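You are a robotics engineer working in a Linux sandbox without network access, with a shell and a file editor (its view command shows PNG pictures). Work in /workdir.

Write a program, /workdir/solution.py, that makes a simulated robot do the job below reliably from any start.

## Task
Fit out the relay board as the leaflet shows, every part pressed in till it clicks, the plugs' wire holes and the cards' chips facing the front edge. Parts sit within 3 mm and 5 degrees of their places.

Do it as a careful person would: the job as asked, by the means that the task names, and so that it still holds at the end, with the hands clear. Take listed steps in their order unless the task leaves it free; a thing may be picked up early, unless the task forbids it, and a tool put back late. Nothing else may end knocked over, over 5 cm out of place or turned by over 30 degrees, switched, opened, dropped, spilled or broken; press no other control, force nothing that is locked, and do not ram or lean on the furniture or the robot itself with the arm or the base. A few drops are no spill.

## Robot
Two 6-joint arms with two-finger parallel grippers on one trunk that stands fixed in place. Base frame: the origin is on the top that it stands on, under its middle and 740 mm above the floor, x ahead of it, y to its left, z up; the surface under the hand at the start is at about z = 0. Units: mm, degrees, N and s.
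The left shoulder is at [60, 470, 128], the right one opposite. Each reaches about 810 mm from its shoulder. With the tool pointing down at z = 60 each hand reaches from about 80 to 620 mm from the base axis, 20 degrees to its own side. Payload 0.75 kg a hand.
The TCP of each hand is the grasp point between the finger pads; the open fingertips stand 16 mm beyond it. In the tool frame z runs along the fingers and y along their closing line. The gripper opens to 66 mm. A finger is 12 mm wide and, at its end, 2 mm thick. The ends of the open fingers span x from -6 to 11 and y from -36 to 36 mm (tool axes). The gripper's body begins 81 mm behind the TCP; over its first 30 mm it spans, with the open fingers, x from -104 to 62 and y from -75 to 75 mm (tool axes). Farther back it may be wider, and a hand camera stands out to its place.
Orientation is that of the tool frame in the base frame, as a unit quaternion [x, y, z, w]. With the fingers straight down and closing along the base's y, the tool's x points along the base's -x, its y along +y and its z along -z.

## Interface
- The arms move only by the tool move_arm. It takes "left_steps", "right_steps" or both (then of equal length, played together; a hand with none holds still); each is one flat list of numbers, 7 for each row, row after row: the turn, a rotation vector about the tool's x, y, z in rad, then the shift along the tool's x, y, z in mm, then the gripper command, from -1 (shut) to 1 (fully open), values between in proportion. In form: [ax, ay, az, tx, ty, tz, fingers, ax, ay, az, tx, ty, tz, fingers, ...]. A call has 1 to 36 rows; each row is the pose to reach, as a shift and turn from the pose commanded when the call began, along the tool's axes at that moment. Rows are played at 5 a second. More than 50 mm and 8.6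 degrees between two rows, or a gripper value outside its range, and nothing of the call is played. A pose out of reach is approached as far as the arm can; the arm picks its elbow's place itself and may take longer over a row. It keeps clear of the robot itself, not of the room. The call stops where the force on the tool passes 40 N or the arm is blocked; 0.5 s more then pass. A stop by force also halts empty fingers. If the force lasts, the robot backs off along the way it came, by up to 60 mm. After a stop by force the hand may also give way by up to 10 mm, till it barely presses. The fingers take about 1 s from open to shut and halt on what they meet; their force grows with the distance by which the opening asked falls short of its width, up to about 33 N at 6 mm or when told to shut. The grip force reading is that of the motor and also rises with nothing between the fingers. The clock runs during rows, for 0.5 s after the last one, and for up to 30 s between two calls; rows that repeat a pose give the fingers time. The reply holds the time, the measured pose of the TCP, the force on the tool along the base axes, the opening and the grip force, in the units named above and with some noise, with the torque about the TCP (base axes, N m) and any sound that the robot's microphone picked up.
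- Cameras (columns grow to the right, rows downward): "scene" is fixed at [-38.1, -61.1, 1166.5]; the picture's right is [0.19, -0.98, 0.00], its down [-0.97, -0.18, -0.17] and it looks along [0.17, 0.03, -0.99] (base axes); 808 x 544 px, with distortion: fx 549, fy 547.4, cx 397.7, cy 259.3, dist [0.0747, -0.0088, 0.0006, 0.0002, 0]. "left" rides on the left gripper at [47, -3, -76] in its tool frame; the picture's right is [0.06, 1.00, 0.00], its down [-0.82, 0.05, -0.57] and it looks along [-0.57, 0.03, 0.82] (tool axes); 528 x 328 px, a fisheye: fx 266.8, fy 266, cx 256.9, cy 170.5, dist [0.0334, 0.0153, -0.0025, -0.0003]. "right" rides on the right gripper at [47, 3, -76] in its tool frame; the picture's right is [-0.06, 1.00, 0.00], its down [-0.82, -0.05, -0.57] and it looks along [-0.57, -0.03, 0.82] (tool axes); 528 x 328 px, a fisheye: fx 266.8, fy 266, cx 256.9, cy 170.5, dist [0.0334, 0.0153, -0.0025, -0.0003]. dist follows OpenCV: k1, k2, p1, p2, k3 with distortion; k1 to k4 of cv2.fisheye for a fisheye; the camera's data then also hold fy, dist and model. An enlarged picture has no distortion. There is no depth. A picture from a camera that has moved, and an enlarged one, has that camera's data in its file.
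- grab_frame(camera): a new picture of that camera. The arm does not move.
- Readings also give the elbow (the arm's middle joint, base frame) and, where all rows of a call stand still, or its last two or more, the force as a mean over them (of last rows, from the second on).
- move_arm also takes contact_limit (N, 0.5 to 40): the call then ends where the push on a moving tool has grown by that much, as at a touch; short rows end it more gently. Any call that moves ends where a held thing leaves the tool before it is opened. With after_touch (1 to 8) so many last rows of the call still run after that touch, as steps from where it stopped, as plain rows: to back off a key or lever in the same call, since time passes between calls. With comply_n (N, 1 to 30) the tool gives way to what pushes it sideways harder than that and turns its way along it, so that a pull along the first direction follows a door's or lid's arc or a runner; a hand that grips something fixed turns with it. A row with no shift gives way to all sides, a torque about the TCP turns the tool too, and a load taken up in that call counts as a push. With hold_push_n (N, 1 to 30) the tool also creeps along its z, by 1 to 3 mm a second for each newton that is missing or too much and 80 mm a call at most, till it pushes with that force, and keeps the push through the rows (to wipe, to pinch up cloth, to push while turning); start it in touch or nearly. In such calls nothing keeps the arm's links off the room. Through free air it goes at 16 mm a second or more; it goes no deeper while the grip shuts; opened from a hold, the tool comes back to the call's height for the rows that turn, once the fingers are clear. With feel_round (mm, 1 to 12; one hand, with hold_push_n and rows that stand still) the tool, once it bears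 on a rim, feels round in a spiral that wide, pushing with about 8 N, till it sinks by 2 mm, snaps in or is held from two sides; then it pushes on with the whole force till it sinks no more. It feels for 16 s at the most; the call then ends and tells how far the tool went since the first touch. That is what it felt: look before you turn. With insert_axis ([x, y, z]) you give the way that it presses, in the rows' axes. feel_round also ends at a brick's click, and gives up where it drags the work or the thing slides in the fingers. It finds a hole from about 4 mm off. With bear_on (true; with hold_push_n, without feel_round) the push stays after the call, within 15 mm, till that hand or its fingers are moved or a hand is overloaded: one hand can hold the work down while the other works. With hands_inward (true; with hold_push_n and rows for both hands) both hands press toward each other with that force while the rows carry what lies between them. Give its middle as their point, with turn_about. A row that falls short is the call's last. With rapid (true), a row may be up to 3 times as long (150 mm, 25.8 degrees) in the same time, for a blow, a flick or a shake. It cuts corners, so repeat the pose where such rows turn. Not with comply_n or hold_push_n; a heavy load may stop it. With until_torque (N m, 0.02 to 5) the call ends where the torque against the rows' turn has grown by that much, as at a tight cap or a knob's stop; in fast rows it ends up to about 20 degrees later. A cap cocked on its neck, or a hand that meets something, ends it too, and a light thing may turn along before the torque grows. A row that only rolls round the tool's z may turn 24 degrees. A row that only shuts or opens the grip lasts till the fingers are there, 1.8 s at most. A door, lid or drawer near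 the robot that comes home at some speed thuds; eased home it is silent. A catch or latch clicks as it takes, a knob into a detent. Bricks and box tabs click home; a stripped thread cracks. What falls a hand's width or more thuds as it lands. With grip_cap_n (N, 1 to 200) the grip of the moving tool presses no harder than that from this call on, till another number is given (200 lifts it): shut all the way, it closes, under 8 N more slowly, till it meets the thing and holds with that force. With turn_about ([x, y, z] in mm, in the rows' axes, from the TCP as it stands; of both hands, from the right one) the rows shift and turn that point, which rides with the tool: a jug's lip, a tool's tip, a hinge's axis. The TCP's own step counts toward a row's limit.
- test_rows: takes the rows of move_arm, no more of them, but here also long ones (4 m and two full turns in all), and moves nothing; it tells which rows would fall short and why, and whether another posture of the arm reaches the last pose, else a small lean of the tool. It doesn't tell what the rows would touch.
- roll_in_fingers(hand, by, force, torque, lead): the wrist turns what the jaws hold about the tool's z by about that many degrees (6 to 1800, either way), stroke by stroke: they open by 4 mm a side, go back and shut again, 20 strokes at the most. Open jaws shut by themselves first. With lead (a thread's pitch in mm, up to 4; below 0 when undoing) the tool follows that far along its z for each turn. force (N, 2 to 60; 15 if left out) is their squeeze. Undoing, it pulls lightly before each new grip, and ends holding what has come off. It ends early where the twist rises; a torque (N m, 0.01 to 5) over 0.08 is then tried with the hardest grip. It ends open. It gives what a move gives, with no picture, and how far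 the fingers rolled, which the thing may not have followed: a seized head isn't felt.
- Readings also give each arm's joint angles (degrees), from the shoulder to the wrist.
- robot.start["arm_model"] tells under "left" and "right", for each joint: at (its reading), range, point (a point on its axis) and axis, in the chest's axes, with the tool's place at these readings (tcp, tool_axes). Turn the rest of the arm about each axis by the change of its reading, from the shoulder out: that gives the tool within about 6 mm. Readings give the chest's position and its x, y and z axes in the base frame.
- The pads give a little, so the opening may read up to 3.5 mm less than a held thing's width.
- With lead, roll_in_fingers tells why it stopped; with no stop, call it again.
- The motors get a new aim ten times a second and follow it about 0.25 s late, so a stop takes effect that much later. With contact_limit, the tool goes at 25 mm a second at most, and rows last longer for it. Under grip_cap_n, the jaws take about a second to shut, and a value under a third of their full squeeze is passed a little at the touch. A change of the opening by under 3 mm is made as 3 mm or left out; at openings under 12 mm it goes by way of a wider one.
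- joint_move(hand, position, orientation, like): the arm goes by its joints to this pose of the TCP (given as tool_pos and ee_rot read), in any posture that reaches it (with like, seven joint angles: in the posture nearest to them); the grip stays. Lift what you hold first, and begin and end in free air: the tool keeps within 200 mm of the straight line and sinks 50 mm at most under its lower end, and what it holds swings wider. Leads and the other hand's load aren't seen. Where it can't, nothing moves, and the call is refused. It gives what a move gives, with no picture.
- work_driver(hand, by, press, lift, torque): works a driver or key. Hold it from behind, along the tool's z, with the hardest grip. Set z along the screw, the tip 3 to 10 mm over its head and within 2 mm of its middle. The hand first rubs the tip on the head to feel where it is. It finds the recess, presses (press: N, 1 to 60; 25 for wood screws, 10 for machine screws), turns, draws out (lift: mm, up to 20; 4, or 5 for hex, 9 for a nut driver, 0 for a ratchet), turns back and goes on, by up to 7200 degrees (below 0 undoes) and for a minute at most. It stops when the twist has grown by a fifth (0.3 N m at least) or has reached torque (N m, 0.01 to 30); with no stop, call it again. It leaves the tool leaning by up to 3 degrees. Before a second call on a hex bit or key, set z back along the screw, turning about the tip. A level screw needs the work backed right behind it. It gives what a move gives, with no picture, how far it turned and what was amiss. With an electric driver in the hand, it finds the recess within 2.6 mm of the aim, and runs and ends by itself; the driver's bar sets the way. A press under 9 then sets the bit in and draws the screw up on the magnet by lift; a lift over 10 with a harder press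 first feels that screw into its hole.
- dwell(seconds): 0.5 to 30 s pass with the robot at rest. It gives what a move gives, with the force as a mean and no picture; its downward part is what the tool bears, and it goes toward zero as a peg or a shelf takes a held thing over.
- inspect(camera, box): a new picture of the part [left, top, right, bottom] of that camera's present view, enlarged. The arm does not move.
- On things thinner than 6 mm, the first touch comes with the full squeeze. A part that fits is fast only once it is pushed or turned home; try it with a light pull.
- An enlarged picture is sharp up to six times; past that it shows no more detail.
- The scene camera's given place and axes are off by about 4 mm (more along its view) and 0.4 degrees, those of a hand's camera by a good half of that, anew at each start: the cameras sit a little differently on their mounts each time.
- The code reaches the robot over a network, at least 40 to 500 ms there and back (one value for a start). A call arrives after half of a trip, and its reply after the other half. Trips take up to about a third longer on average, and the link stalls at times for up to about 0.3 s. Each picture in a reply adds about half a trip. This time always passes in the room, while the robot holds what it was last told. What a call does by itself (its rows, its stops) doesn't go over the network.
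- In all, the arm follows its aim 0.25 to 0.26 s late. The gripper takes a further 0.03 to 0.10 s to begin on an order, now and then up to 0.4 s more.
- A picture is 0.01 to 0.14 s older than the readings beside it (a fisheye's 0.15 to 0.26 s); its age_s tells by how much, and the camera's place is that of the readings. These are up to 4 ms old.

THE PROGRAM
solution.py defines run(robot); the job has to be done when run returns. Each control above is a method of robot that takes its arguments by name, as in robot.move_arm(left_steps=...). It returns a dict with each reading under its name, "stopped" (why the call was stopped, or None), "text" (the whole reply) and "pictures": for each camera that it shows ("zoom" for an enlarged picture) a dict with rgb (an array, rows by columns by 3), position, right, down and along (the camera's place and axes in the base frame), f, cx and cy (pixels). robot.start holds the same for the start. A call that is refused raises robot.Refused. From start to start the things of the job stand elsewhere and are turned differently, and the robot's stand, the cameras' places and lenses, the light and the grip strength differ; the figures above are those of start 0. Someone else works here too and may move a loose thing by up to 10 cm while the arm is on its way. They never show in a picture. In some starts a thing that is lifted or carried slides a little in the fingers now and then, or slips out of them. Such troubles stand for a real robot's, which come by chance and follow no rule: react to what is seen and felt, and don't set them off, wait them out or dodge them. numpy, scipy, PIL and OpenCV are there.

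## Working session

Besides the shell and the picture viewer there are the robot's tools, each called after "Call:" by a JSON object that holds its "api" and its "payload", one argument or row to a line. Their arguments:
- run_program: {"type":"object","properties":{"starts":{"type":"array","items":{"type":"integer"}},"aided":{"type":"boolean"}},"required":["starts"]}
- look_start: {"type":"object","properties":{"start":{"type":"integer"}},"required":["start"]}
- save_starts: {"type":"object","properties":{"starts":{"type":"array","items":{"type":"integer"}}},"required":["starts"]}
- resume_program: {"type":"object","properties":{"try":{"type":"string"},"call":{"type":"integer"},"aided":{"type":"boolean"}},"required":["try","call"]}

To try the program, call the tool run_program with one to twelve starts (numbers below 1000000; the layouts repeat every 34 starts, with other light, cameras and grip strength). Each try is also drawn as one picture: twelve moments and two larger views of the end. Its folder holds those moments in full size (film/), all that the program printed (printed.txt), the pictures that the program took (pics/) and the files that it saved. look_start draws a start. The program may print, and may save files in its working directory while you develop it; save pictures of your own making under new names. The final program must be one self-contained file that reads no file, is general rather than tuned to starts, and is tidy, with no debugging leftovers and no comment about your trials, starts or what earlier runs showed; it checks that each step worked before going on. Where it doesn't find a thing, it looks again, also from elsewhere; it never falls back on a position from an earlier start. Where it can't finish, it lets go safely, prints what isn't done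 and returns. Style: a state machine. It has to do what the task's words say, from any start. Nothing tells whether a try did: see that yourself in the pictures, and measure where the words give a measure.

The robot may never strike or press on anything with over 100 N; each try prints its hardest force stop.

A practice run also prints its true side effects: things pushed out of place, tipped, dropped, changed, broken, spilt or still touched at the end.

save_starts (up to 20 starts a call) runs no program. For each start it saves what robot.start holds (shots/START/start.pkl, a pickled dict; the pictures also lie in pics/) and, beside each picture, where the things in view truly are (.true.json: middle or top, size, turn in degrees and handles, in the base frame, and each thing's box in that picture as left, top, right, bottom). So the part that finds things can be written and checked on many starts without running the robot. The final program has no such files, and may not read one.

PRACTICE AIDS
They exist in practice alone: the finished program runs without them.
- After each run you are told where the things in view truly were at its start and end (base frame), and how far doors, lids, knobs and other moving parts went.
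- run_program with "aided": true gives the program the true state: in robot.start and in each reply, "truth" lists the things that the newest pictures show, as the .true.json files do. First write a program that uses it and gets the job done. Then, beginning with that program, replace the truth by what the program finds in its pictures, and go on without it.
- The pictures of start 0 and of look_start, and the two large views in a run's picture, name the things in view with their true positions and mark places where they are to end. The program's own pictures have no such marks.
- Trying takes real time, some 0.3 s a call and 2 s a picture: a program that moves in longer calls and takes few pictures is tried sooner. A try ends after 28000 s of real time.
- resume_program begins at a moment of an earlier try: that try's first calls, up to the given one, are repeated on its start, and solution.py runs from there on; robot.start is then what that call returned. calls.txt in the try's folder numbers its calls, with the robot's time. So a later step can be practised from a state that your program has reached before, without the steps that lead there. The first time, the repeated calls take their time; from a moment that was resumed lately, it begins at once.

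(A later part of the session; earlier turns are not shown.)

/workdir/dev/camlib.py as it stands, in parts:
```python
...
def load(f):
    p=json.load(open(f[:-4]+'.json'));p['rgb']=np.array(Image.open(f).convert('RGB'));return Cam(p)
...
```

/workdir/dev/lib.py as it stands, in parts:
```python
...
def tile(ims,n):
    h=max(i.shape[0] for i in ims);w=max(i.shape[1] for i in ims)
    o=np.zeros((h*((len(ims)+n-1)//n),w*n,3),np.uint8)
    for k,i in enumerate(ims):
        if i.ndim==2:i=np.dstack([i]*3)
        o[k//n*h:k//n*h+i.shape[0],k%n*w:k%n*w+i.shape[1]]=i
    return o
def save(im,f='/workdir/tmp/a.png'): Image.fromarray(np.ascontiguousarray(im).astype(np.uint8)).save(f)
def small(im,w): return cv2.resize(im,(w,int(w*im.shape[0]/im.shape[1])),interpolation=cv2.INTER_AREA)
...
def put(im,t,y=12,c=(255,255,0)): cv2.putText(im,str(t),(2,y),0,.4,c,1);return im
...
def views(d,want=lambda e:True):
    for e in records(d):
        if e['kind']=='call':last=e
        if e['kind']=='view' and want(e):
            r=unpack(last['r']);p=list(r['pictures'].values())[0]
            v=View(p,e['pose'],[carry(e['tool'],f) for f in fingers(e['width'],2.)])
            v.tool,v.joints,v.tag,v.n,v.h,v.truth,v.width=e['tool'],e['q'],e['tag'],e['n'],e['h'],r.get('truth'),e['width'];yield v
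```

```bash
cd /workdir; cat src/c_board.py src/d_arm.py src/f_room.py
```

```text
# ---------------------------------------------------------------- the board
# Its frame lies in the middle of its top face, x toward the rear edge and y to the left.

BOARD_TOP = 24.0
BOARD_SIZE = (212.0, 326.0)
COLUMNS = (115.0, 60.0, 5.0, -50.0)

ORANGE, BLUE, PINK, RED = (195, 95, 35), (45, 85, 190), (215, 115, 160), (190, 45, 40)
YELLOW, GREEN, MINT = (205, 175, 35), (45, 150, 70), (75, 165, 105)
BLACK, GREY, SILVER, CREAM = (20, 20, 20), (62, 62, 64), (140, 142, 140), (190, 188, 165)
LACQUER, TABLE = (42, 88, 52), (145, 143, 128)


@dataclass
class Socket:
    """A place on the board, what it takes, and the outer size of its housing."""
    name: str
    takes: str
    x: float
    y: float
    size: tuple
    colour: tuple

    def housing(self):
        depth, width, height = self.size
        return Solid(box(depth, width, (0, height)) + [self.x, self.y, 0], self.colour)


SOCKETS = (
    Socket("Q1", "heat sink", 75.5, 110.0, (4.5, 16.0, 24.0), BLACK),
    Socket("Q2", "heat sink", 75.5, 55.0, (4.5, 16.0, 24.0), BLACK),
    Socket("DC-DC", "converter", 75.5, -26.0, (30.9, 56.5, 8.5), BLACK),
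    Socket("K2", "orange relay", 25.0, COLUMNS[1], (27.2, 33.7, 10.0), GREY),
    Socket("K3", "orange relay", 25.0, COLUMNS[2], (27.2, 33.7, 10.0), GREY),
    Socket("K1", "blue relay", 25.0, COLUMNS[0], (27.2, 33.7, 10.0), GREY),
    Socket("K4", "blue relay", 25.0, COLUMNS[3], (27.2, 33.7, 10.0), GREY),
    Socket("CONTROL", "control card", 56.0, -109.0, (17.7, 47.7, 10.0), CREAM),
    Socket("NETWORK", "network card", -19.0, -109.0, (17.7, 37.7, 10.0), CREAM),
    Socket("F1", "pink fuse", -25.0, COLUMNS[0], (18.7, 21.7, 11.0), BLACK),
    Socket("F2", "green fuse", -25.0, COLUMNS[1], (18.7, 21.7, 11.0), BLACK),
    Socket("F3", "red fuse", -25.0, COLUMNS[2], (18.7, 21.7, 11.0), BLACK),
    Socket("F4", "yellow fuse", -25.0, COLUMNS[3], (18.7, 21.7, 11.0), BLACK),
    Socket("X1", "three-way plug", -75.0, COLUMNS[0], (17.7, 28.6, 10.0), MINT),
    Socket("X2", "five-way plug", -75.0, COLUMNS[1], (17.7, 43.8, 10.0), MINT),
    Socket("X3", "two-way plug", -75.0, COLUMNS[2], (17.7, 20.95, 10.0), MINT),
    Socket("X4", "four-way plug", -75.0, COLUMNS[3], (17.7, 36.2, 10.0), MINT),
)
MARKS = [Solid(box(5.25, 12.3, (0, 0)) + [x, y + 8.0, 0], colour)
         for x, colours in ((6.5, (BLUE, ORANGE, ORANGE, BLUE)), (-39.5, (PINK, GREEN, RED, YELLOW)))
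         for y, colour in zip(COLUMNS, colours)]
LANDMARKS = [socket.housing() for socket in SOCKETS] + MARKS
BRIGHT = [solid.colour for solid in LANDMARKS if max(solid.colour) > 100]


def find_board(view):
    """A first guess of the board's pose from one picture, and how well it matches."""
    cell = 3.0
    grid = level_grid((0, 620), (-450, 450), BOARD_TOP + 4, cell)
    seen = tint(cv2.GaussianBlur(view.resample(grid), (0, 0), 0.8))
    seen[~view.shows(grid)] = tint(TABLE)
    plate = [Solid(box(200, 296, (0, 0)), LACQUER)]
    best = (None, -1.0)
    for yaw in range(-30, 31, 3):
        model = np.full((100, 124, 3), TABLE, np.uint8)
        for solid in plate + LANDMARKS:
            corners = carry(turn_z(yaw), solid.corners)[:, 1::-1] / cell + [62, 50]
            cv2.fillConvexPoly(model, cv2.convexHull((corners * 8).astype(np.int32)), solid.colour, shift=3)
        scores = cv2.matchTemplate(seen, tint(cv2.GaussianBlur(model, (0, 0), 1.0)), cv2.TM_CCOEFF_NORMED)
        _, score, _, (column, row) = cv2.minMaxLoc(scores)
        if score > best[1]:
            best = (shift(*grid[row + 50, column + 62, :2], BOARD_TOP) @ turn_z(yaw), score)
    return best


def match_landmarks(view, board, reach):
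    """Finds each socket and colour mark up to reach pixels from where it should be."""
    colours = np.array([solid.colour for solid in LANDMARKS] + [LACQUER], np.uint8)
    model = tint(cv2.GaussianBlur(colours[view.owners(LANDMARKS, board)], (0, 0), 1.5))
    seen = tint(cv2.copyMakeBorder(cv2.GaussianBlur(view.rgb, (0, 0), 1.5), *[reach] * 4, cv2.BORDER_REPLICATE))
    points, pixels = [], []
    for solid in LANDMARKS:
        corners = carry(board, solid.corners)
        if view.shows(corners, 9).all():
            outline = view.project(corners)
            (u0, v0), (u1, v1) = outline.min(0).astype(int) - 7, outline.max(0).astype(int) + 8
            window = seen[v0:v1 + 2 * reach, u0:u1 + 2 * reach]
            _, score, _, at = cv2.minMaxLoc(cv2.matchTemplate(window, model[v0:v1, u0:u1], cv2.TM_CCOEFF_NORMED))
            if score > 0.4:
                points += [solid.corners.mean(0)] * 2
                pixels += [view.project(corners.mean(0)) + at - reach] * 2
    normals = np.tile(np.eye(2), (len(points) // 2, 1))
    return Edges(np.reshape(points, (-1, 3)), np.reshape(pixels, (-1, 2)), normals, len(points))


def measure_board(view, guess):
    """The edges of the landmarks in a picture of the bare board, or None where they do not fit."""
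    board = guess
    for reach in (36, 14):
        found = match_landmarks(view, board, reach)
        if found.sought < 10:
            return None
        board = board @ nudge(robust_fit(lambda x: found.misses(view, board @ nudge(x)),
                                         (15, 15, 10, 3, 3, 3), reach / 8, rounds=6))
    board, _ = fit_outline([view], LANDMARKS, board, (5, 5, 5, 3, 3, 3), (6, 3))
    edges = view.find_edges(LANDMARKS, board, 3, only=BRIGHT)
    board = board @ nudge(robust_fit(lambda x: edges.misses(view, board @ nudge(x)), (5, 5, 5, 3, 3, 3), 0.4))
    fitting = (np.abs(edges.misses(view, board)) < 0.8).sum()
    return edges if fitting > max(40, 0.6 * edges.sought) else None
# ---------------------------------------------------------------- the arms

UPPER_ARM, FOREARM, HAND_LENGTH = (59.55, 0.0, 300.0), 300.0, 199.8
JOINT_RANGE = np.array([(-150, 150), (-100, 66), (14, 172), (-125, 125), (14, 121), (-170, 170)], float)
FULL_OPENING, FINGERTIP = 66.0, 16.0
HAND_BODY = (box((-104, -35), 50, (-135, -81)), box((30, 62), 32, (-105, -72)),
             box(50, 150, (-110, -62)), box(84, 90, (-235, -105)))
ERROR_SPREAD = (1, 1, 1, 3, 3, 3) + (2, 2, 2, 0.3, 0.3, 0.3) + (1, 1, 3, 0.2, 0.2, 0.2)


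def fingers(opening, margin=0.0):
    """The corners of the two fingers in the tool frame."""
    one = np.array([(side * (5.5 + 0.39 * h + margin), y, FINGERTIP - h)
                    for h in (-margin, 60) for side in (-1, 1)
                    for y in (opening / 2 - margin, opening / 2 + 1.7 + 0.42 * h + margin)])
    return [one, one * [1, -1, 1]]


class Stopped(Exception):
    """A move ended early."""


class Arm:
    """One arm. Its errors are the joints' zero errors, the camera mount's and the shoulder's."""

    def __init__(self, robot, name):
        self.robot, self.name = robot, name
        self.side = 1 if name == "left" else -1
        self.shoulder = shift(60, 470 * self.side, 128)
        self.errors = np.zeros(len(ERROR_SPREAD))
        self.take(robot.start)
        self.command = self.read_pose
        self.mount = inverse(self.read_pose) @ given_pose(robot.start["pictures"][name])
        self.lens = View(robot.start["pictures"][name], np.eye(4))
        self.aim = self.joints.copy()
        self.drag = np.zeros(6)
        self.trim = np.zeros(6)
        self.opening = FULL_OPENING

    def take(self, reply):
        self.reply = reply
        rotation = Rotation.from_quat(reply[self.name + "_ee_rot"]).as_matrix()
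        self.read_pose = pose_of(reply[self.name + "_tool_pos"], rotation)
        self.joints = self.joints_for(self.read_pose)
        self.width = float(reply[self.name + "_width"])

    def forward(self, q):
        return (self.shoulder @ turn_z(q[0]) @ turn_y(q[1]) @ shift(*UPPER_ARM) @ turn_y(q[2] - 90)
                @ shift(FOREARM) @ turn_x(q[3]) @ turn_y(q[4]) @ turn_x(q[5]) @ shift(HAND_LENGTH) @ turn_y(90))

    def joints_for(self, pose):
        x, y, z = pose[:3, 3] - HAND_LENGTH * pose[:3, 2] - self.shoulder[:3, 3]
        upper, crank = math.hypot(*UPPER_ARM), math.atan2(UPPER_ARM[0], UPPER_ARM[2])
        cosine = (x * x + y * y + z * z - upper ** 2 - FOREARM ** 2) / (2 * upper * FOREARM)
        bend = math.acos(max(-1.0, min(1.0, cosine)))
        lean = math.atan2(math.hypot(x, y), z) - math.atan2(FOREARM * math.sin(bend), upper + FOREARM * math.cos(bend))
        waist, shoulder, elbow = np.degrees([math.atan2(y, x), lean - crank, bend + crank])
        w = turn_y(90 - shoulder - elbow) @ turn_z(-waist) @ pose @ turn_y(-90)
        wrist = math.atan2(w[1, 0], -w[2, 0]), math.acos(max(-1.0, min(1.0, w[0, 0]))), math.atan2(w[0, 1], w[0, 2])
        return np.r_[waist, shoulder, elbow, np.degrees(wrist)]

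    def true_pose(self, q, errors=None):
        errors = self.errors if errors is None else errors
        return self.shoulder @ nudge(errors[12:]) @ inverse(self.shoulder) @ self.forward(q + errors[:6])

    def camera_pose(self, q, errors=None):
        errors = self.errors if errors is None else errors
        return self.true_pose(q, errors) @ self.mount @ nudge(errors[6:12])

    @property
    def pose(self):
        return self.true_pose(self.joints)

    def solve(self, pose):
        """The joint readings at which the tool truly has this pose, or None out of reach."""
        undo = self.shoulder @ inverse(self.shoulder @ nudge(self.errors[12:]))
        q = self.joints_for(undo @ pose) - self.errors[:6]
        return q if ((q > JOINT_RANGE[:, 0]) & (q < JOINT_RANGE[:, 1])).all() else None

    def lag(self, q, drag):
        """How far each joint's command has to lead, for gravity and for friction against the way it moves."""
        load = np.linalg.norm((self.forward(q) - self.shoulder)[:2, 3]) / 500
        sag = np.array([0, -1.05 * load, -0.4, 0, 0, 0])
        friction = np.array([0.22, 0.75 * load, 0.35, 0.3, 0.3, 0.2])
        return sag + friction * drag + self.trim

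    def play(self, path, opening=None, leads=None, **options):
        """Runs through joint readings, one row each."""
        self.opening = self.opening if opening is None else opening
        grip = float(np.clip(2 * self.opening / FULL_OPENING - 1, -1, 1))
        commands = []
        for index, q in enumerate(path):
            self.drag = np.clip(self.drag + (q - self.aim) / 0.15, -1, 1)
            self.aim = q
            target = self.forward(q + self.lag(q, self.drag) + (0 if leads is None else leads[index]))
            last = commands[-1] if commands else self.command
            step = step_of(inverse(last) @ target)
            count = int(max(np.linalg.norm(step[:3]) / 49, np.linalg.norm(step[3:]) / 8.5)) + 1
            commands += [last @ nudge(step * (k + 1) / count) for k in range(count)]
        heard = ""
        for first in range(0, len(commands), 36):
            batch = commands[first:first + 36]
            steps = [step_of(inverse(self.command) @ command) for command in batch]
            rows = [float(v) for step in steps for v in (*np.radians(step[3:]), *step[:3], grip)]
            self.take(self.robot.move_arm(**{self.name + "_steps": rows}, **options))
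            self.command = batch[-1]
            heard += self.reply["text"]
            if self.reply["stopped"]:
                self.command, self.aim, self.drag = self.read_pose, self.joints, np.zeros(6)
                raise Stopped(self.reply["stopped"])
        return heard

    def line(self, start, end, pace=40.0):
        """Joint readings along the straight way between two of them, or None if it leaves the arm's reach."""
        a, b = self.true_pose(start), self.true_pose(end)
        swing = np.linalg.norm(step_of(inverse(a) @ b)[3:])
        swing = max(swing, abs(end[5] - start[5] - end[0] + start[0]))
        count = int(max(np.linalg.norm(b[:3, 3] - a[:3, 3]) / pace, swing / 7.0)) + 1
        path = []
        for share in np.arange(1, count) / count:
            pose = self.true_pose(start + share * (end - start))
            pose[:3, 3] = a[:3, 3] + share * (b[:3, 3] - a[:3, 3])
            path.append(self.solve(pose))
        if any(q is None for q in path):
            return None
        path.append(end)
        return path if np.abs(np.diff([start] + path, axis=0)).max() < 30 else None

    def raised(self, q, height, reach=(0, 1000)):
        """The posture with the tool at least this high, drawn in or out as far as that needs."""
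        pose = self.true_pose(q)
        outward = (pose - self.shoulder)[:2, 3]
        radius = np.linalg.norm(outward)
        wanted = float(np.clip(radius, *reach))
        if pose[2, 3] >= height and wanted == radius:
            return q
        for change in (0, -10, 10, -25, 25, -50, 50, -90):
            moved = outward * ((wanted + change) / radius - 1)
            found = self.solve(shift(*moved, max(height - pose[2, 3], 0)) @ pose)
            if found is not None:
                return found
        return None

    def look_at(self, corners, border=6):
        """An enlarged picture of these points."""
        self.lens.pose = self.camera_pose(self.joints)
        pixels = self.lens.project(corners)
        return self.look((pixels.min(0) + pixels.max(0)) / 2, max(np.ptp(pixels, axis=0).max() / 2 + border, 44))

    def look(self, middle=None, half=None):
        """A picture of the hand camera: all of it, or the square of this half size about a pixel, enlarged."""
        if middle is None:
            picture = self.robot.grab_frame(camera=self.name)["pictures"][self.name]
        else:
            half = int(min(half, 163))
            u, v = np.clip(middle, half, (527 - half, 327 - half)).astype(int)
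            square = [int(u - half), int(v - half), int(u + half), int(v + half)]
            picture = self.robot.inspect(camera=self.name, box=square)["pictures"]["zoom"]
        q = self.joints_for(given_pose(picture) @ inverse(self.mount))
        tool = self.true_pose(q)
        view = View(picture, self.camera_pose(q), [carry(tool, f) for f in fingers(self.width, 2.0)])
        view.joints, view.tool = q, tool
        return view


def facing(point, yaw, tilt, back=0.0):
    """The tool pose that points at a place from back mm away; a tilt below zero lowers the camera's side."""
    return shift(*point) @ turn_z(yaw) @ turn_y(tilt) @ DOWN @ shift(z=-back)


def calibrate(arms, board, sights):
    """Fits the arms' errors and the board's pose to all the pictures of the board so far."""
    count = len(ERROR_SPREAD)

    def unpack(x):
        return (shift(x[0], x[1], BOARD_TOP) @ turn_z(x[2]),
                {arm: x[3 + i * count:3 + (i + 1) * count] for i, arm in enumerate(arms)})

    def misses(x):
        pose, errors = unpack(x)
        for arm, view, _ in sights:
            view.pose = arm.camera_pose(view.joints, errors[arm])
        return np.concatenate([edges.misses(view, pose) for _, view, edges in sights])

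    x = np.r_[board[:2, 3], heading(board[:, 0]), np.concatenate([arm.errors for arm in arms])]
    for noise in (10.0, 1.5):
        x = robust_fit(misses, (1e4, 1e4, 1e3) + ERROR_SPREAD * len(arms), noise, x, 2)
    board, errors = unpack(x)
    for arm in arms:
        arm.errors = errors[arm]
    return board, float(np.median(np.abs(misses(x))))
# ---------------------------------------------------------------- what stands in the way

def surface_points(corners, spacing):
    low, high = corners.min(0), corners.max(0)
    axes = [np.linspace(a, b, int((b - a) / spacing) + 2) for a, b in zip(low, high)]
    points = np.array(list(itertools.product(*axes)))
    return points[((points == low) | (points == high)).any(1)]


BODY_POINTS = np.vstack([surface_points(corners, 26) for corners in HAND_BODY])


def finger_points(opening, margin):
    """Points over the two fingers, margin wider than they are."""
    one = np.array([(across * (5.5 + 0.39 * h + margin), opening / 2 + depth * (1.7 + 0.42 * h + margin), FINGERTIP - h)
                    for h in (0, 5, 10, 16, 23, 31, 40, 50, 60, 70) for across in (-1, -0.35, 0.35, 1)
                    for depth in (0, 0.5, 1)])
    return np.vstack([one, one * [1, -1, 1]])


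class Room:
    """A map of the height of everything on the table."""
    CELL, XS, YS = 2.0, (-200, 800), (-850, 850)

    def __init__(self, heights=None):
        self.heights = np.zeros((500, 850), np.float32) if heights is None else heights.copy()
        self.wide = None

    def cells(self, points):
        return (points[..., :2] - (self.XS[0], self.YS[0])) / self.CELL

    def add(self, corners):
        """Stands a prism on the table, as wide and as high as these corners."""
        ring = cv2.convexHull(np.rint(self.cells(corners)[:, ::-1] * 8).astype(np.int32))
        mask = cv2.fillConvexPoly(np.zeros(self.heights.shape, np.uint8), ring, 1, shift=3) > 0
        self.heights[mask] = np.maximum(self.heights[mask], corners[:, 2].max())
        self.wide = None

    def add_column(self, x, y, radius, height):
        angles = np.radians(np.arange(0, 360, 20))
        self.add(np.c_[x + radius * np.cos(angles), y + radius * np.sin(angles), np.full(len(angles), height)])

    def over(self, points, wide=False):
        """How far each point lies above the map; wide counts all within 14 mm of it."""
        if wide and self.wide is None:
            self.wide = cv2.dilate(self.heights, cv2.getStructuringElement(cv2.MORPH_ELLIPSE, (15, 15)))
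        rows, columns = np.moveaxis(np.rint(self.cells(points)).astype(int), -1, 0)
        return points[..., 2] - (self.wide if wide else self.heights)[rows.clip(0, 499), columns.clip(0, 849)]

    def free(self, tool, points, air):
        """Whether the hand's body is clear at this pose, and these points of it by that much air."""
        return (self.over(carry(tool, points), air > 5).min() >= air
                and self.over(carry(tool, BODY_POINTS), True).min() >= min(air, 10) + 4)

    def route(self, arm, start, goal, points, air=12):
        """A clear way between two postures, as low as may be, or None."""
        for height, swing in itertools.product((0, 75, 105, 140, 190, 250, 310), (False, True)):
            stops = [start, arm.raised(start, height), arm.raised(goal, height), goal]
            if stops[1] is None or stops[2] is None:
                continue
            if swing:
                stops.insert(2, arm.raised((stops[1] + stops[2]) / 2, height, reach=(230, 330)))
                if stops[2] is None:
                    continue
            legs = [arm.line(a, b, 25) for a, b in zip(stops, stops[1:]) if a is not b]
            if None in legs:
                continue
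            ends = [arm.true_pose(q) for q in (start, goal)]
            poses = (arm.true_pose(q) for leg in legs for q in leg)
            if all(self.free(pose, points, air if min(gap(pose, end) for end in ends) > 12 else -2) for pose in poses):
                legs = [arm.line(a, b) for a, b in zip(stops, stops[1:]) if a is not b]
                if None not in legs:
                    return sum(legs, [])
        return None
```

```bash
cd /workdir; cat dev/lib.py dev/rec.py dev/x1.py dev/build.py
```

```text
import sys,pickle,json,time,os,glob
sys.path.insert(0,'/workdir/dev')
import build
_t=build.core();open('/workdir/tmp/core.py','w').write(_t)
exec(compile(_t,'/workdir/tmp/core.py','exec'))
from PIL import Image
np.set_printoptions(suppress=True,linewidth=220,precision=2)
def tile(ims,n):
    h=max(i.shape[0] for i in ims);w=max(i.shape[1] for i in ims)
    o=np.zeros((h*((len(ims)+n-1)//n),w*n,3),np.uint8)
    for k,i in enumerate(ims):
        if i.ndim==2:i=np.dstack([i]*3)
        o[k//n*h:k//n*h+i.shape[0],k%n*w:k%n*w+i.shape[1]]=i
    return o
def save(im,f='/workdir/tmp/a.png'): Image.fromarray(np.ascontiguousarray(im).astype(np.uint8)).save(f)
def small(im,w): return cv2.resize(im,(w,int(w*im.shape[0]/im.shape[1])),interpolation=cv2.INTER_AREA)
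def gam(im,g=.7): return (255*(im/255.)**g).astype(np.uint8)
def put(im,t,y=12,c=(255,255,0)): cv2.putText(im,str(t),(2,y),0,.4,c,1);return im
def wire(im,view,solids,pose,c=(255,0,255)):
    for s in solids:
        u=view.project(carry(pose,s.corners));cv2.polylines(im,[cv2.convexHull((u*8).astype(np.int32))],True,c,1,cv2.LINE_AA,3)
    return im
class Fake:
    def __init__(s,start): s.start=start
def start_of(s): return pickle.load(open(f'/workdir/shots/{s}/start.pkl','rb'))
def records(d):
    f=open(f'/workdir/runs/{d}/rec.pkl','rb')
    while True:
        try: yield pickle.load(f)
        except (EOFError,pickle.UnpicklingError): return
def unpack(r):
    r=dict(r)
    if r.get('pictures'): r['pictures']={k:dict(p,rgb=cv2.imdecode(p['rgb'],1)) for k,p in r['pictures'].items()}
    return r
def views(d,want=lambda e:True):
    for e in records(d):
        if e['kind']=='call':last=e
        if e['kind']=='view' and want(e):
            r=unpack(last['r']);p=list(r['pictures'].values())[0]
            v=View(p,e['pose'],[carry(e['tool'],f) for f in fingers(e['width'],2.)])
            v.tool,v.joints,v.tag,v.n,v.h,v.truth,v.width=e['tool'],e['q'],e['tag'],e['n'],e['h'],r.get('truth'),e['width'];yield v
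# ---- development recorder
import pickle, time, os, traceback
_out=open('rec.pkl','wb');_log=open('log.txt','w');_state=dict(n=0,clock=0,tag='')
def dump(**k): pickle.dump(k,_out);_out.flush()
def note(*a):
    with np.printoptions(precision=2,suppress=True,linewidth=250): print(f"[{_state['n']} {_state['clock']:.0f}]",*a,file=_log,flush=True)
def _pack(r):
    r=dict(r)
    if r.get('pictures'): r['pictures']={k:dict(p,rgb=cv2.imencode('.png',p['rgb'],[cv2.IMWRITE_PNG_COMPRESSION,1])[1]) for k,p in r['pictures'].items()}
    return r
class Rec:
    def __init__(s,robot): s._r=robot;s.start=robot.start;s.Refused=robot.Refused;dump(kind='start',r=_pack(robot.start))
    def __getattr__(s,name):
        def call(**k):
            _state['n']+=1
            try: r=getattr(s._r,name)(**k)
            except s.Refused as e: note('REFUSED',name,e);dump(kind='refused',name=name,k=k,text=str(e));raise
            _state['clock']=r.get('clock',_state['clock']);_state['truth']=r.get('truth',_state.get('truth'))
            dump(kind='call',name=name,k=k,r=_pack(r),n=_state['n'])
            odd=[l for l in r.get('text','').split('\n') if l and not l.startswith(('clock','left_','right_','chest','left joints','right joints'))]
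            if name=='move_arm' and odd: note('TEXT',' | '.join(odd)[:300])
            return r
        return call
_look=Arm.look
def look(s,*a,**k):
    v=_look(s,*a,**k);v.n=_state['n']
    dump(kind='view',h=s.name,pose=v.pose,tool=v.tool,q=v.joints,width=s.width,errors=s.errors,n=v.n,tag=_state['tag']);return v
Arm.look=look
_play=Arm.play
def play(s,path,*a,**k):
    try: return _play(s,path,*a,**k)
    finally: dump(kind='play',h=s.name,path=np.array(path),cmd=s.joints_for(s.command),q=s.joints,drag=s.drag,trim=s.trim.copy(),pose=s.pose,n=_state['n'],tag=_state['tag'],F=s.reply[s.name+'_contact_force'],M=s.reply[s.name+'_moment'])
Arm.play=play
CAL=((0,0,0,190),(55,5,10,150),(-55,5,-10,150),(0,-25,0,130),(0,25,0,170),(100,10,0,190),(-25,-10,22,230),(25,0,-22,120),(-100,15,0,150))
def fixed_room(board):
    room=Room()
    room.add(carry(board,box(*BOARD_SIZE,(0,26))))
    for k in range(0,260,10): room.add(carry(board,box((112+k*.62,400),620,(0,k+10-24))))
    room.add(box((480,750),(370,720),(0,150)))
    room.add_column(0,0,50,60);room.add_column(0,0,35,900)
    for s in (1,-1): room.add_column(60,470*s,105,30);room.add_column(60,470*s,75,200)
    return room
def run(robot):
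    robot=Rec(robot);s=int(os.getcwd().split('start')[-1]);rng=np.random.default_rng(s)
    arms=[Arm(robot,h) for h in ('left','right')];p=robot.start['pictures']['scene']
    board,sc=find_board(View(p,given_pose(p)));room=fixed_room(board)
    room.add(box((0,520),1300,(0,48)))
    def go(a,T,opening=None):
        q=a.solve(T)
        if q is None or not room.free(T,finger_points(66,2),8):return False
        path=room.route(a,a.aim,q,finger_points(66,2))
        if path is None: note('no route');return False
        try:a.play(path+[q],opening)
        except Stopped as e: note('STOP',e)
        return True
    def park(a): 
        if not go(a,facing((260,480*a.side,230),0,0)):note('no park')
    for a in arms: park(a)
    sights=[]
    for a in arms:
        _state['tag']='cal'
        for yaw,tilt,roll,back in CAL:
            for Y in (30,55,80,105):
                P=carry(board,(-25,Y*a.side,0));T=shift(*P)@turn_z(yaw-30*a.side)@turn_x(roll)@facing((0,0,0),0,tilt,back)@shift(25)
                if go(a,T,66):break
            else: note('skip',yaw,tilt);continue
            v=a.look((257,125),125);guess=board
            if not any(x[0] is a for x in sights):
                guess,sc=find_board(a.look());note('first',sc,guess[:2,3],board[:2,3])
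            E=measure_board(v,guess)
            if E is None: note('no board',yaw,tilt);continue
            v.rgb=v.blind=None;sights.append((a,v,E));t=time.process_time();board,res=calibrate(arms,board,sights)
            note(a.name,yaw,tilt,Y,len(E.points),f'{res:.2f} {time.process_time()-t:.2f}',board[:2,3],a.errors)
        room=fixed_room(board);room.add(box((0,520),1300,(0,48)))
        _state['tag']='survey'
        for x,y,yaw,tilt in ((120,150,0,10),(260,200,0,10),(370,230,0,0),(370,480,0,0),(260,480,0,10),(170,640,0,10),(130,260,90,10),(130,60,180,10)):
            if go(a,facing((x,y*a.side,0),yaw*a.side,tilt,250),0):a.look()
            else:note('no survey',x,y)
        _state['tag']='around'
        for P,yaw,tilt,back in (((200,220,200),-135,-45,0),((250,250,150),135,-20,0),((300,330,130),-45,-25,0)):
            if go(a,facing((P[0],P[1]*a.side,P[2]),yaw*a.side,tilt,back),66):a.look()
            else:note('no around',P)
        park(a)
    print(s,'res',res,len(sights),board[:2,3],heading(board[:,0]))
    dump(kind='board',board=board)
    for a in arms:
        T=[t for t in robot.start['truth'] if t['centre'][1]*a.side>=0]
        T.sort(key=lambda t:heading(np.array(t['centre'])-a.shoulder[:3,3]))
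        for t in T:
            _state['tag']=t['name'];P=np.array(t['centre'])
            for k,tilt in enumerate((0,-22,-45 if rng.random()<.5 else 40)):
                for j in range(12):
                    yaw=rng.uniform(-180,180) if k<2 else t['yaw']+90*rng.integers(4)
                    if go(a,facing(P,yaw,tilt if j<8 else tilt*.5,80+j*3),66):a.look_at(box(50,50,30)+P,2);break
        _state['tag']='press'
        pts=np.array([t['centre'] for t in robot.start['truth']]);best=None
        for j in range(300):
            P=np.array([rng.uniform(60,420),a.side*rng.uniform(200,620),0]);r=np.linalg.norm((P-a.shoulder[:3,3])[:2])
            if 250<r and np.linalg.norm((pts-P)[:,:2],axis=1).min()>90 and abs(P[1]-board[1,3])>230:best=P;break
        if best is not None and a.side<0 and go(a,facing(P,0,0,90),0):
            a.look();q=a.solve(facing(P,0,0,30));a.play(a.line(a.aim,q)+[q]*4,0)
            try:
                for z in (24,20,18,16,14,12,10,7,4,0,-5,-10,-15,-20):
                    q=a.solve(facing(P,0,0,z));a.play([q]*3);F=a.reply[a.name+'_contact_force'];note('press',z,a.pose[:3,3],F,a.joints_for(a.command)-a.joints)
                    if F[2]>16:break
                for j,d in ((0,2),(0,-2),(3,5),(3,-5),(4,2),(4,-2),(2,1),(2,-1),(1,1),(1,-1)):
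                    L=np.eye(6)[j]*d;a.play([q]*4,leads=[L/2,L,L,L]);note('lead',j,d,a.pose[:3,3],a.reply[a.name+'_contact_force'],a.joints_for(a.command)-a.joints)
            except Stopped as e:note('STOP',e)
            q=a.solve(facing(P,0,0,90));a.play(a.line(a.aim,q))
        park(a)
    note(robot.test_rows(right_steps=[0,0,0,200,470,0,1])['text'])
    print('cpu',time.process_time(),'clock',_state['clock'])
import glob,sys
def core(upto='z'):
    return '\n\n'.join(open(f).read() for f in sorted(glob.glob('/workdir/src/*.py')) if f.split('/')[-1][0]<=upto)
if __name__=='__main__':
    t=core()
    for f in sys.argv[1:]: t+='\n\n'+open(f).read()
    open('/workdir/solution.py','w').write(t)
```

View /workdir/start0/pics/000_scene.png

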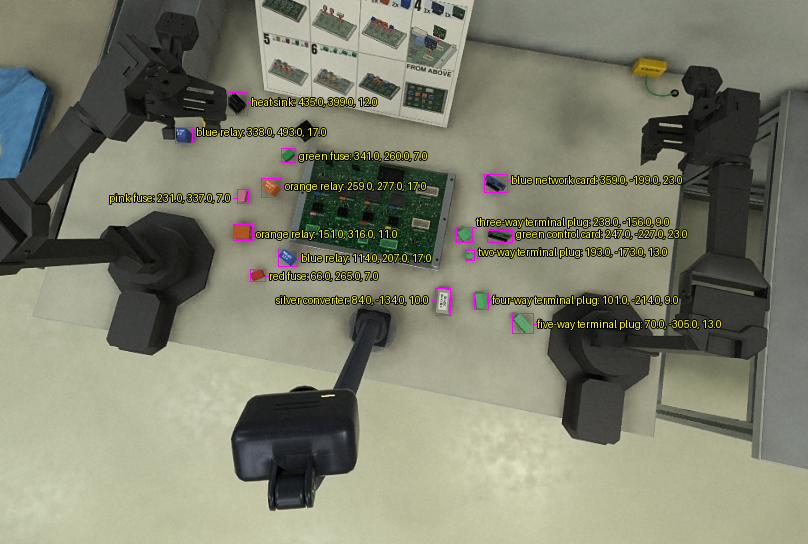

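```bash
cd /workdir; ls shots/0 shots/0/pics runs/008_start0 | head -40; python -c "
import json
d=json.load(open('shots/0/pics/000_scene.true.json'))
for t in (d if isinstance(d,list) else d.get('things',d)): print(t)
"
```

```text
runs/008_start0:
calls.txt
film
film.png
log.txt
pics
printed.txt
rec.pkl
solution.py

shots/0:
pics
start.pkl

shots/0/pics:
000_left.json
000_left.png
000_left.true.json
000_right.json
000_right.png
000_right.true.json
000_scene.json
000_scene.png
000_scene.true.json
{'name': 'blue relay', 'centre': [114.0, 207.0, 17.0], 'size': [28.0, 21.0, 34.0], 'yaw': -119.0, 'tilt': 0, 'foot_top_z': [0.0, 34.0], 'box': [278, 249, 297, 266]}
{'name': 'orange relay', 'centre': [151.0, 316.0, 11.0], 'size': [28.0, 21.0, 34.0], 'yaw': 10.0, 'tilt': 90, 'foot_top_z': [0.0, 21.0], 'box': [233, 224, 252, 240]}
{'name': 'orange relay', 'centre': [259.0, 277.0, 17.0], 'size': [28.0, 21.0, 34.0], 'yaw': -115.0, 'tilt': 0, 'foot_top_z': [0.0, 34.0], 'box': [261, 178, 281, 197]}
{'name': 'blue relay', 'centre': [338.0, 493.0, 17.0], 'size': [28.0, 21.0, 34.0], 'yaw': -83.0, 'tilt': 0, 'foot_top_z': [0.0, 34.0], 'box': [175, 127, 192, 143]}
{'name': 'pink fuse', 'centre': [231.0, 337.0, 7.0], 'size': [16.0, 13.0, 27.0], 'yaw': 93.0, 'tilt': 90, 'foot_top_z': [0.0, 13.0], 'box': [237, 189, 248, 203]}
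{'name': 'green fuse', 'centre': [341.0, 260.0, 7.0], 'size': [16.0, 13.0, 27.0], 'yaw': -127.0, 'tilt': 90, 'foot_top_z': [0.0, 13.0], 'box': [281, 148, 295, 162]}
{'name': 'red fuse', 'centre': [66.0, 265.0, 7.0], 'size': [16.0, 13.0, 27.0], 'yaw': -147.0, 'tilt': 90, 'foot_top_z': [0.0, 13.0], 'box': [250, 269, 265, 281]}
{'name': 'yellow fuse', 'centre': [378.0, 450.0, 7.0], 'size': [16.0, 13.0, 27.0], 'yaw': -65.0, 'tilt': 90, 'foot_top_z': [0.0, 13.0]}
{'name': 'three-way terminal plug', 'centre': [238.0, -156.0, 9.0], 'size': [23.0, 18.0, 25.0], 'yaw': -134.0, 'tilt': 90, 'foot_top_z': [0.0, 18.0], 'box': [456, 227, 472, 242]}
{'name': 'five-way terminal plug', 'centre': [70.0, -305.0, 13.0], 'size': [38.0, 18.0, 25.0], 'yaw': -129.0, 'tilt': 0, 'foot_top_z': [0.0, 25.0], 'box': [512, 313, 533, 333]}
{'name': 'two-way terminal plug', 'centre': [193.0, -173.0, 13.0], 'size': [15.0, 18.0, 25.0], 'yaw': -86.0, 'tilt': 0, 'foot_top_z': [0.0, 25.0], 'box': [465, 250, 474, 260]}
{'name': 'four-way terminal plug', 'centre': [101.0, -214.0, 9.0], 'size': [30.0, 18.0, 25.0], 'yaw': -161.0, 'tilt': 90, 'foot_top_z': [0.0, 18.0], 'box': [474, 293, 488, 309]}
{'name': 'green control card', 'centre': [247.0, -227.0, 23.0], 'size': [48.0, 12.0, 46.0], 'yaw': -95.0, 'tilt': 0, 'foot_top_z': [0.0, 46.0], 'box': [487, 230, 512, 242]}
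{'name': 'blue network card', 'centre': [359.0, -199.0, 23.0], 'size': [48.0, 12.0, 46.0], 'yaw': -112.0, 'tilt': 0, 'foot_top_z': [0.0, 46.0], 'box': [484, 174, 507, 192]}
{'name': 'silver converter', 'centre': [84.0, -134.0, 10.0], 'size': [51.0, 25.0, 19.0], 'yaw': -176.0, 'tilt': 0, 'foot_top_z': [0.0, 19.0], 'box': [435, 288, 450, 315]}
{'name': 'heat sink', 'centre': [435.0, 399.0, 12.0], 'size': [30.0, 24.0, 34.0], 'yaw': -33.0, 'tilt': 90, 'foot_top_z': [0.0, 24.0], 'box': [227, 92, 247, 115]}
```

```bash
cd /workdir; python -c "
import json,collections,glob,numpy as np
C=collections.defaultdict(collections.Counter);P=[];tot=[]
for s in range(34):
    d=json.load(open(f'shots/{s}/pics/000_scene.true.json'))
    d=d if isinstance(d,list) else d.get('things')
    n=0
    for t in d:
        C[t['name']][(t['tilt'],t['foot_top_z'][1])]+=1;P.append(t['centre']+[t['tilt']]);n+=t['tilt']>10
    tot.append((len(d),n))
    c=np.array([t['centre'][:2] for t in d]);D=np.linalg.norm(c[:,None]-c,axis=2)+np.eye(len(c))*999
    tot[-1]+=(int(D.min()),)
for k,v in C.items():print(k,dict(v))
P=np.array(P);print(P.min(0),P.max(0));print(tot)
r=np.hypot(P[:,0]-60,abs(P[:,1])-470);print(np.percentile(r,[0,1,5,25,50,75,95,99,100]))
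"; cat runs/008_start0/log.txt | head -60
```

```text
blue relay {(0, 34.0): 32, (90, 21.0): 36}
orange relay {(90, 21.0): 25, (0, 34.0): 43}
pink fuse {(90, 13.0): 34}
green fuse {(90, 13.0): 34}
red fuse {(90, 13.0): 34}
yellow fuse {(90, 13.0): 34}
three-way terminal plug {(90, 18.0): 9, (0, 25.0): 25}
five-way terminal plug {(0, 25.0): 6, (90, 18.0): 28}
two-way terminal plug {(0, 25.0): 22, (90, 15.0): 12}
four-way terminal plug {(90, 18.0): 10, (0, 25.0): 24}
green control card {(0, 46.0): 23, (97, 13.0): 11}
blue network card {(0, 46.0): 26, (97, 13.0): 8}
silver converter {(0, 19.0): 34}
heat sink {(90, 24.0): 34}
[   1. -603.    5.    0.] [516. 605.  23.  97.]
[(16, 8, 48), (16, 11, 65), (16, 9, 46), (16, 10, 51), (16, 11, 73), (16, 8, 60), (16, 10, 51), (16, 7, 49), (16, 7, 51), (16, 8, 52), (16, 7, 61), (16, 9, 46), (16, 9, 56), (16, 8, 47), (16, 9, 46), (16, 9, 49), (16, 11, 53), (16, 8, 56), (16, 11, 54), (16, 11, 54), (16, 11, 61), (16, 9, 65), (16, 10, 57), (16, 7, 61), (16, 8, 63), (16, 9, 51), (16, 9, 52), (16, 8, 54), (16, 8, 47), (16, 10, 61), (16, 11, 64), (16, 10, 48), (16, 9, 42), (16, 9, 51)]
[115.73245007 131.04971739 155.18907771 231.15471003 298.6920945
 366.10697388 467.21958693 540.69556524 603.47742294]
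[5 7] first 0.7267529964447021 [240.  39.] [255.  51.]
[5 7] left 0 0 30 202 0.18 0.01 [257.16  48.98] [-0.    0.44  0.32  3.01 -0.3  -0.03 -0.01 -0.16  0.21 -0.02  0.02  0.01 -0.    0.   -0.6   0.02 -0.01 -0.  ]
[7 11] left 55 5 30 198 0.23 0.03 [261.72  55.13] [ 0.    0.2   0.72  3.01 -0.36 -3.25  2.58  0.53  1.15 -0.01  0.17  0.02  0.    0.    0.04  0.01  0.    0.  ]
[9 15] left -55 5 30 222 0.32 0.06 [260.39  56.61] [ 0.   -0.01  0.83  3.02 -0.07 -2.03  3.38 -0.67  2.9  -0.08  0.06 -0.06  0.   -0.    0.61 -0.08  0.02  0.  ]
[11 19] left 0 -25 30 274 0.24 0.05 [259.71  57.09] [ 0.01 -0.05  0.86  2.87  0.04 -2.7   3.41 -1.2   2.98 -0.13 -0.   -0.11  0.   -0.   -0.12 -0.11 -0.15  0.  ]
[13 22] left 0 25 55 202 0.27 0.08 [259.74  56.48] [ 0.02  0.02  0.73  2.78  0.03 -2.91  2.9  -1.53  3.14 -0.16  0.07 -0.06  0.   -0.    0.86  0.01 -0.18  0.  ]
[15 27] left 100 10 30 169 0.28 0.12 [259.7   56.35] [ 0.02  0.01  0.7   2.78  0.05 -2.84  3.1  -1.68  3.14 -0.19  0.02 -0.09  0.    0.    0.93  0.05 -0.18  0.  ]
[17 32] left -25 -10 80 184 0.26 0.09 [259.78  56.55] [ 0.02  0.04  0.71  2.8   0.06 -2.89  3.13 -1.69  3.04 -0.2   0.02 -0.1   0.    0.    0.81  0.   -0.19  0.  ]
[19 36] left 25 0 30 264 0.24 0.13 [259.89  55.96] [ 0.01  0.04  0.77  2.75 -0.09 -3.05  2.6  -1.48  3.67 -0.09  0.1  -0.03  0.    0.    1.37  0.02 -0.28  0.  ]
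[21 41] left -100 15 30 218 0.29 0.17 [259.48  56.01] [-0.02 -0.15  0.85  2.77 -0.14 -2.96  2.72 -1.68  3.83 -0.06  0.1  -0.03 -0.    0.    1.3   0.1  -0.25 -0.  ]
[35 61] no survey 130 60
[37 69] no around (250, 250, 150)
[43 80] first 0.6570631265640259 [264.  66.] [259.48  56.01]
[43 80] right 0 0 30 210 0.29 0.24 [250.17  51.7 ] [-0.18 -0.01  0.08  0.62  2.74 -4.91 -0.19  0.34 -0.    0.03  0.01 -0.05  0.09 -0.    0.44  0.    0.01 -0.01]
[45 84] right 55 5 30 257 0.30 0.29 [250.01  51.53] [-0.51  0.24 -0.06  0.94  2.71 -5.17 -0.06 -0.73 -1.59 -0.06 -0.   -0.06  0.11  0.1   1.28  0.   -0.   -0.02]
[47 89] right -55 5 55 191 0.29 0.18 [251.72  52.51] [-0.69  0.64 -0.76  1.07  2.98 -5.53 -0.15  0.26 -1.71 -0.02 -0.03 -0.08  0.1  -0.09  0.94 -0.06 -0.1  -0.03]
[49 92] right 0 -25 55 182 0.29 0.20 [251.68  52.3 ] [-0.77  0.36 -0.36  1.21  2.77 -5.62 -0.56 -0.46 -0.94 -0.07  0.03 -0.04  0.11  0.09  1.9  -0.18 -0.19 -0.03]
[49 92] skip 0 25
[51 97] right 100 10 55 202 0.30 0.18 [250.62  52.81] [-0.59  0.17 -0.11  1.22  2.4  -5.24  0.09 -1.1   0.55  0.06 -0.08 -0.12  0.1  -0.88  3.61 -0.26 -0.3  -0.02]
[53 103] right -25 -10 30 214 0.32 0.26 [249.99  52.33] [-0.51  0.15 -0.09  1.16  2.53 -5.07  0.3  -0.44  0.06  0.13 -0.12 -0.16  0.1  -0.69  2.41 -0.19 -0.24 -0.02]
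[55 106] right 25 0 30 236 0.30 0.21 [251.13  52.32] [-0.59 -0.09  0.06  1.07  2.5  -5.34  0.08 -0.03  0.57  0.25 -0.1  -0.14  0.1  -0.17  1.28 -0.19 -0.29 -0.02]
[57 112] right -100 15 30 203 0.31 0.22 [251.95  52.09] [-0.78 -0.06 -0.    1.15  2.6  -5.64  0.43 -0.42  0.32  0.2  -0.15 -0.19  0.11  0.41  0.89 -0.15 -0.33 -0.03]
[71 130] no survey 130 60
[73 138] no around (250, 250, 150)
[159 333] no route
[173 365] press 24 [ 265.41 -320.28   28.07] [0.1, 0.4, 3.1] [-0.07  0.44  0.33  0.89 -0.39 -0.63]
[174 366] press 20 [ 265.27 -320.63   23.67] [0.8, 2.0, 3.5] [-0.03  0.45  0.22  0.92 -0.28 -0.65]
[175 368] press 18 [ 265.2  -320.46   21.97] [0.1, 0.7, 4.5] [-0.07  0.49  0.25  0.94 -0.36 -0.72]
[176 369] press 16 [ 265.64 -320.19   19.77] [-0.4, 0.1, 5.2] [-0.07  0.38  0.33  0.96 -0.33 -0.87]
[177 370] press 14 [ 265.55 -320.28   18.09] [0.3, -0.1, 4.8] [ 0.    0.41  0.38  0.86 -0.5  -0.74]
[178 372] press 12 [ 265.56 -320.32   17.67] [-1.4, -2.1, 14.5] [-0.05  0.74  0.42  0.98 -0.78 -0.89]
[179 373] press 10 [ 265.46 -320.39   17.56] [-3.9, -1.9, 25.7] [ 0.03  1.14  0.47  0.84 -1.15 -0.73]
[180 375] lead 0 2 [ 265.33 -319.85   17.43] [-1.5, -8.9, 28.9] [ 1.52  1.11  0.47  1.58 -1.08 -0.52]
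[181 376] lead 0 -2 [ 265.59 -321.04   17.58] [-10.7, 1.0, 28.9] [-1.48  1.21  0.38  0.19 -1.09 -0.09]
[182 378] lead 3 5 [ 266.33 -320.42   17.56] [-1.4, -12.6, 23.1] [ 1.98  1.14  0.42  2.45 -0.93 -0.4 ]
[183 379] lead 3 -5 [ 265.28 -318.96   17.62] [-12.6, 5.1, 28.0] [-1.97  1.23  0.33 -0.95 -0.8  -0.87]
[184 381] lead 4 2 [ 265.58 -319.51   17.56] [1.6, 1.8, 9.7] [-0.11  1.04  0.59  0.85  0.83 -0.64]
[185 382] TEXT stops so far: 1, the hardest at 47 N | stopped in row 4 (right hand): the force on the tool passed its limit at 47 N (the readings are from after the stop); the commanded pose is now the measured one
[185 382] STOP stopped in row 4 (right hand): the force on the tool passed its limit at 47 N (the readings are from after the stop); the commanded pose is now the measured one
[186 383] TEXT stops so far: 1, the hardest at 47 N
[187 386] TEXT stops so far: 1, the hardest at 47 N
[188 386] every row is in reach
```

```bash
cd /workdir; ls pics tmp | head -80; cat dev/u12.py
```

```text
pics:

tmp:
a.png
b.png
ba0.pkl
ba1.pkl
ba8.pkl
boardviews.pkl
c.png
cal.pkl
core.py
d.png
m0.png
m1.png
m2.png
m3.png
m4.png
m5.png
moves.pkl
from u5 import *
def tips(w,m):
    one=np.array([(x,w/2+y,16+m[7]-h) for h in (0,30) for x in (-5.5+m[0]-(.39+m[2]/30)*h,5.5+m[1]+(.39+m[2]/30)*h) for y in (m[4]+(.05+m[8]/30)*h,1.7+m[5]+(.42+m[6]/30)*h)])
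    return np.vstack([one,one*[1,-1,1]])
V={};M={}
for s in D:
    for h in A:
        r,x=fit(s,h,'none');M[s,h]=x[6:12].copy();V[s,h]=[]
    for v in views(f'008_start{s}',lambda e:e['tag'] in('around','cal')):
        if not v.fisheye and len(V[s,v.h])<4 :
            v.mount=[o for o in D[s][1] if o['h']==v.h][0]['mount'];v.blind[:]=0;v.blind[370:]=1;V[s,v.h].append(v)
m=np.zeros(9);T={k:np.zeros(3) for k in V}
def cam(k,t):return V[k][0].mount@nudge(M[k])@shift(*t)
for reach in (24,14,8,4,3):
    F={}
    for k in V:
        c=tips(66,m);sol=[Solid(c[:8],(25,25,25)),Solid(c[8:],(25,25,25))];F[k]=[]
        for v in V[k]:
            v.pose=cam(k,T[k]);f=v.find_edges(sol,np.eye(4),reach);keep=f.points[:,2]>-8
            f=Edges(f.points[keep],f.pixels[keep],f.normals[keep],1)
            # barycentric weights of each point on its model edge
            W=np.zeros((len(f.points),16));pairs=[(i,j) for i in range(16) for j in range(i) if i//8==j//8]
            a=c[[p[0] for p in pairs]];b=c[[p[1] for p in pairs]];t=(((f.points[:,None]-a)*(b-a)).sum(2)/((b-a)**2).sum(1)).clip(0,1);d=np.linalg.norm(a+t[...,None]*(b-a)-f.points[:,None],axis=2);i=d.argmin(1)
            for n,j in enumerate(i):W[n,pairs[j][0]]=1-t[n,j];W[n,pairs[j][1]]=t[n,j]
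            F[k].append((v,f,W))
    K=list(V)
    def res(x):
        o=[];c=tips(66,x[:9])
        for i,k in enumerate(K):
            P=cam(k,x[9+3*i:12+3*i])
            for v,f,W in F[k]:v.pose=P;f.points=W@c;o.append(f.misses(v,np.eye(4)))
        return np.concatenate(o)
    x=robust_fit(res,[.5,.5,1,1,.3,.3,1,.1,.3]+[.3]*72,reach*.3,np.r_[m,np.ravel([T[k] for k in K])],3);m=x[:9];T={k:x[9+3*i:12+3*i] for i,k in enumerate(K)}
    print(reach,m,np.median(np.abs(res(x))),np.mean(np.abs(res(x))<1.5))
t=np.array([T[k] for k in K]);mm=np.array([M[k][:3] for k in K]);print('resid mean',t.mean(0),'sd',t.std(0),'total mean',(t+mm).mean(0),(t+mm).std(0));print(tips(0,m)[:8])
```

```bash
cd /workdir/dev; cat > w1.py <<'E'
from lib import *
import collections
s=sys.argv[1];ims=[];seen=collections.Counter()
for v in views(f'008_start{s}',lambda e:e['tag'] not in('cal','survey','around','press')):
    seen[v.tag]+=1
    if (seen[v.tag]-1)%3 in (0,2): ims.append(put(small(v.rgb,190),v.tag[:14]+f' {v.rgb.shape[1]}'))
save(tile(ims,8))
E
python w1.py 3
```

```text
(no output)
```

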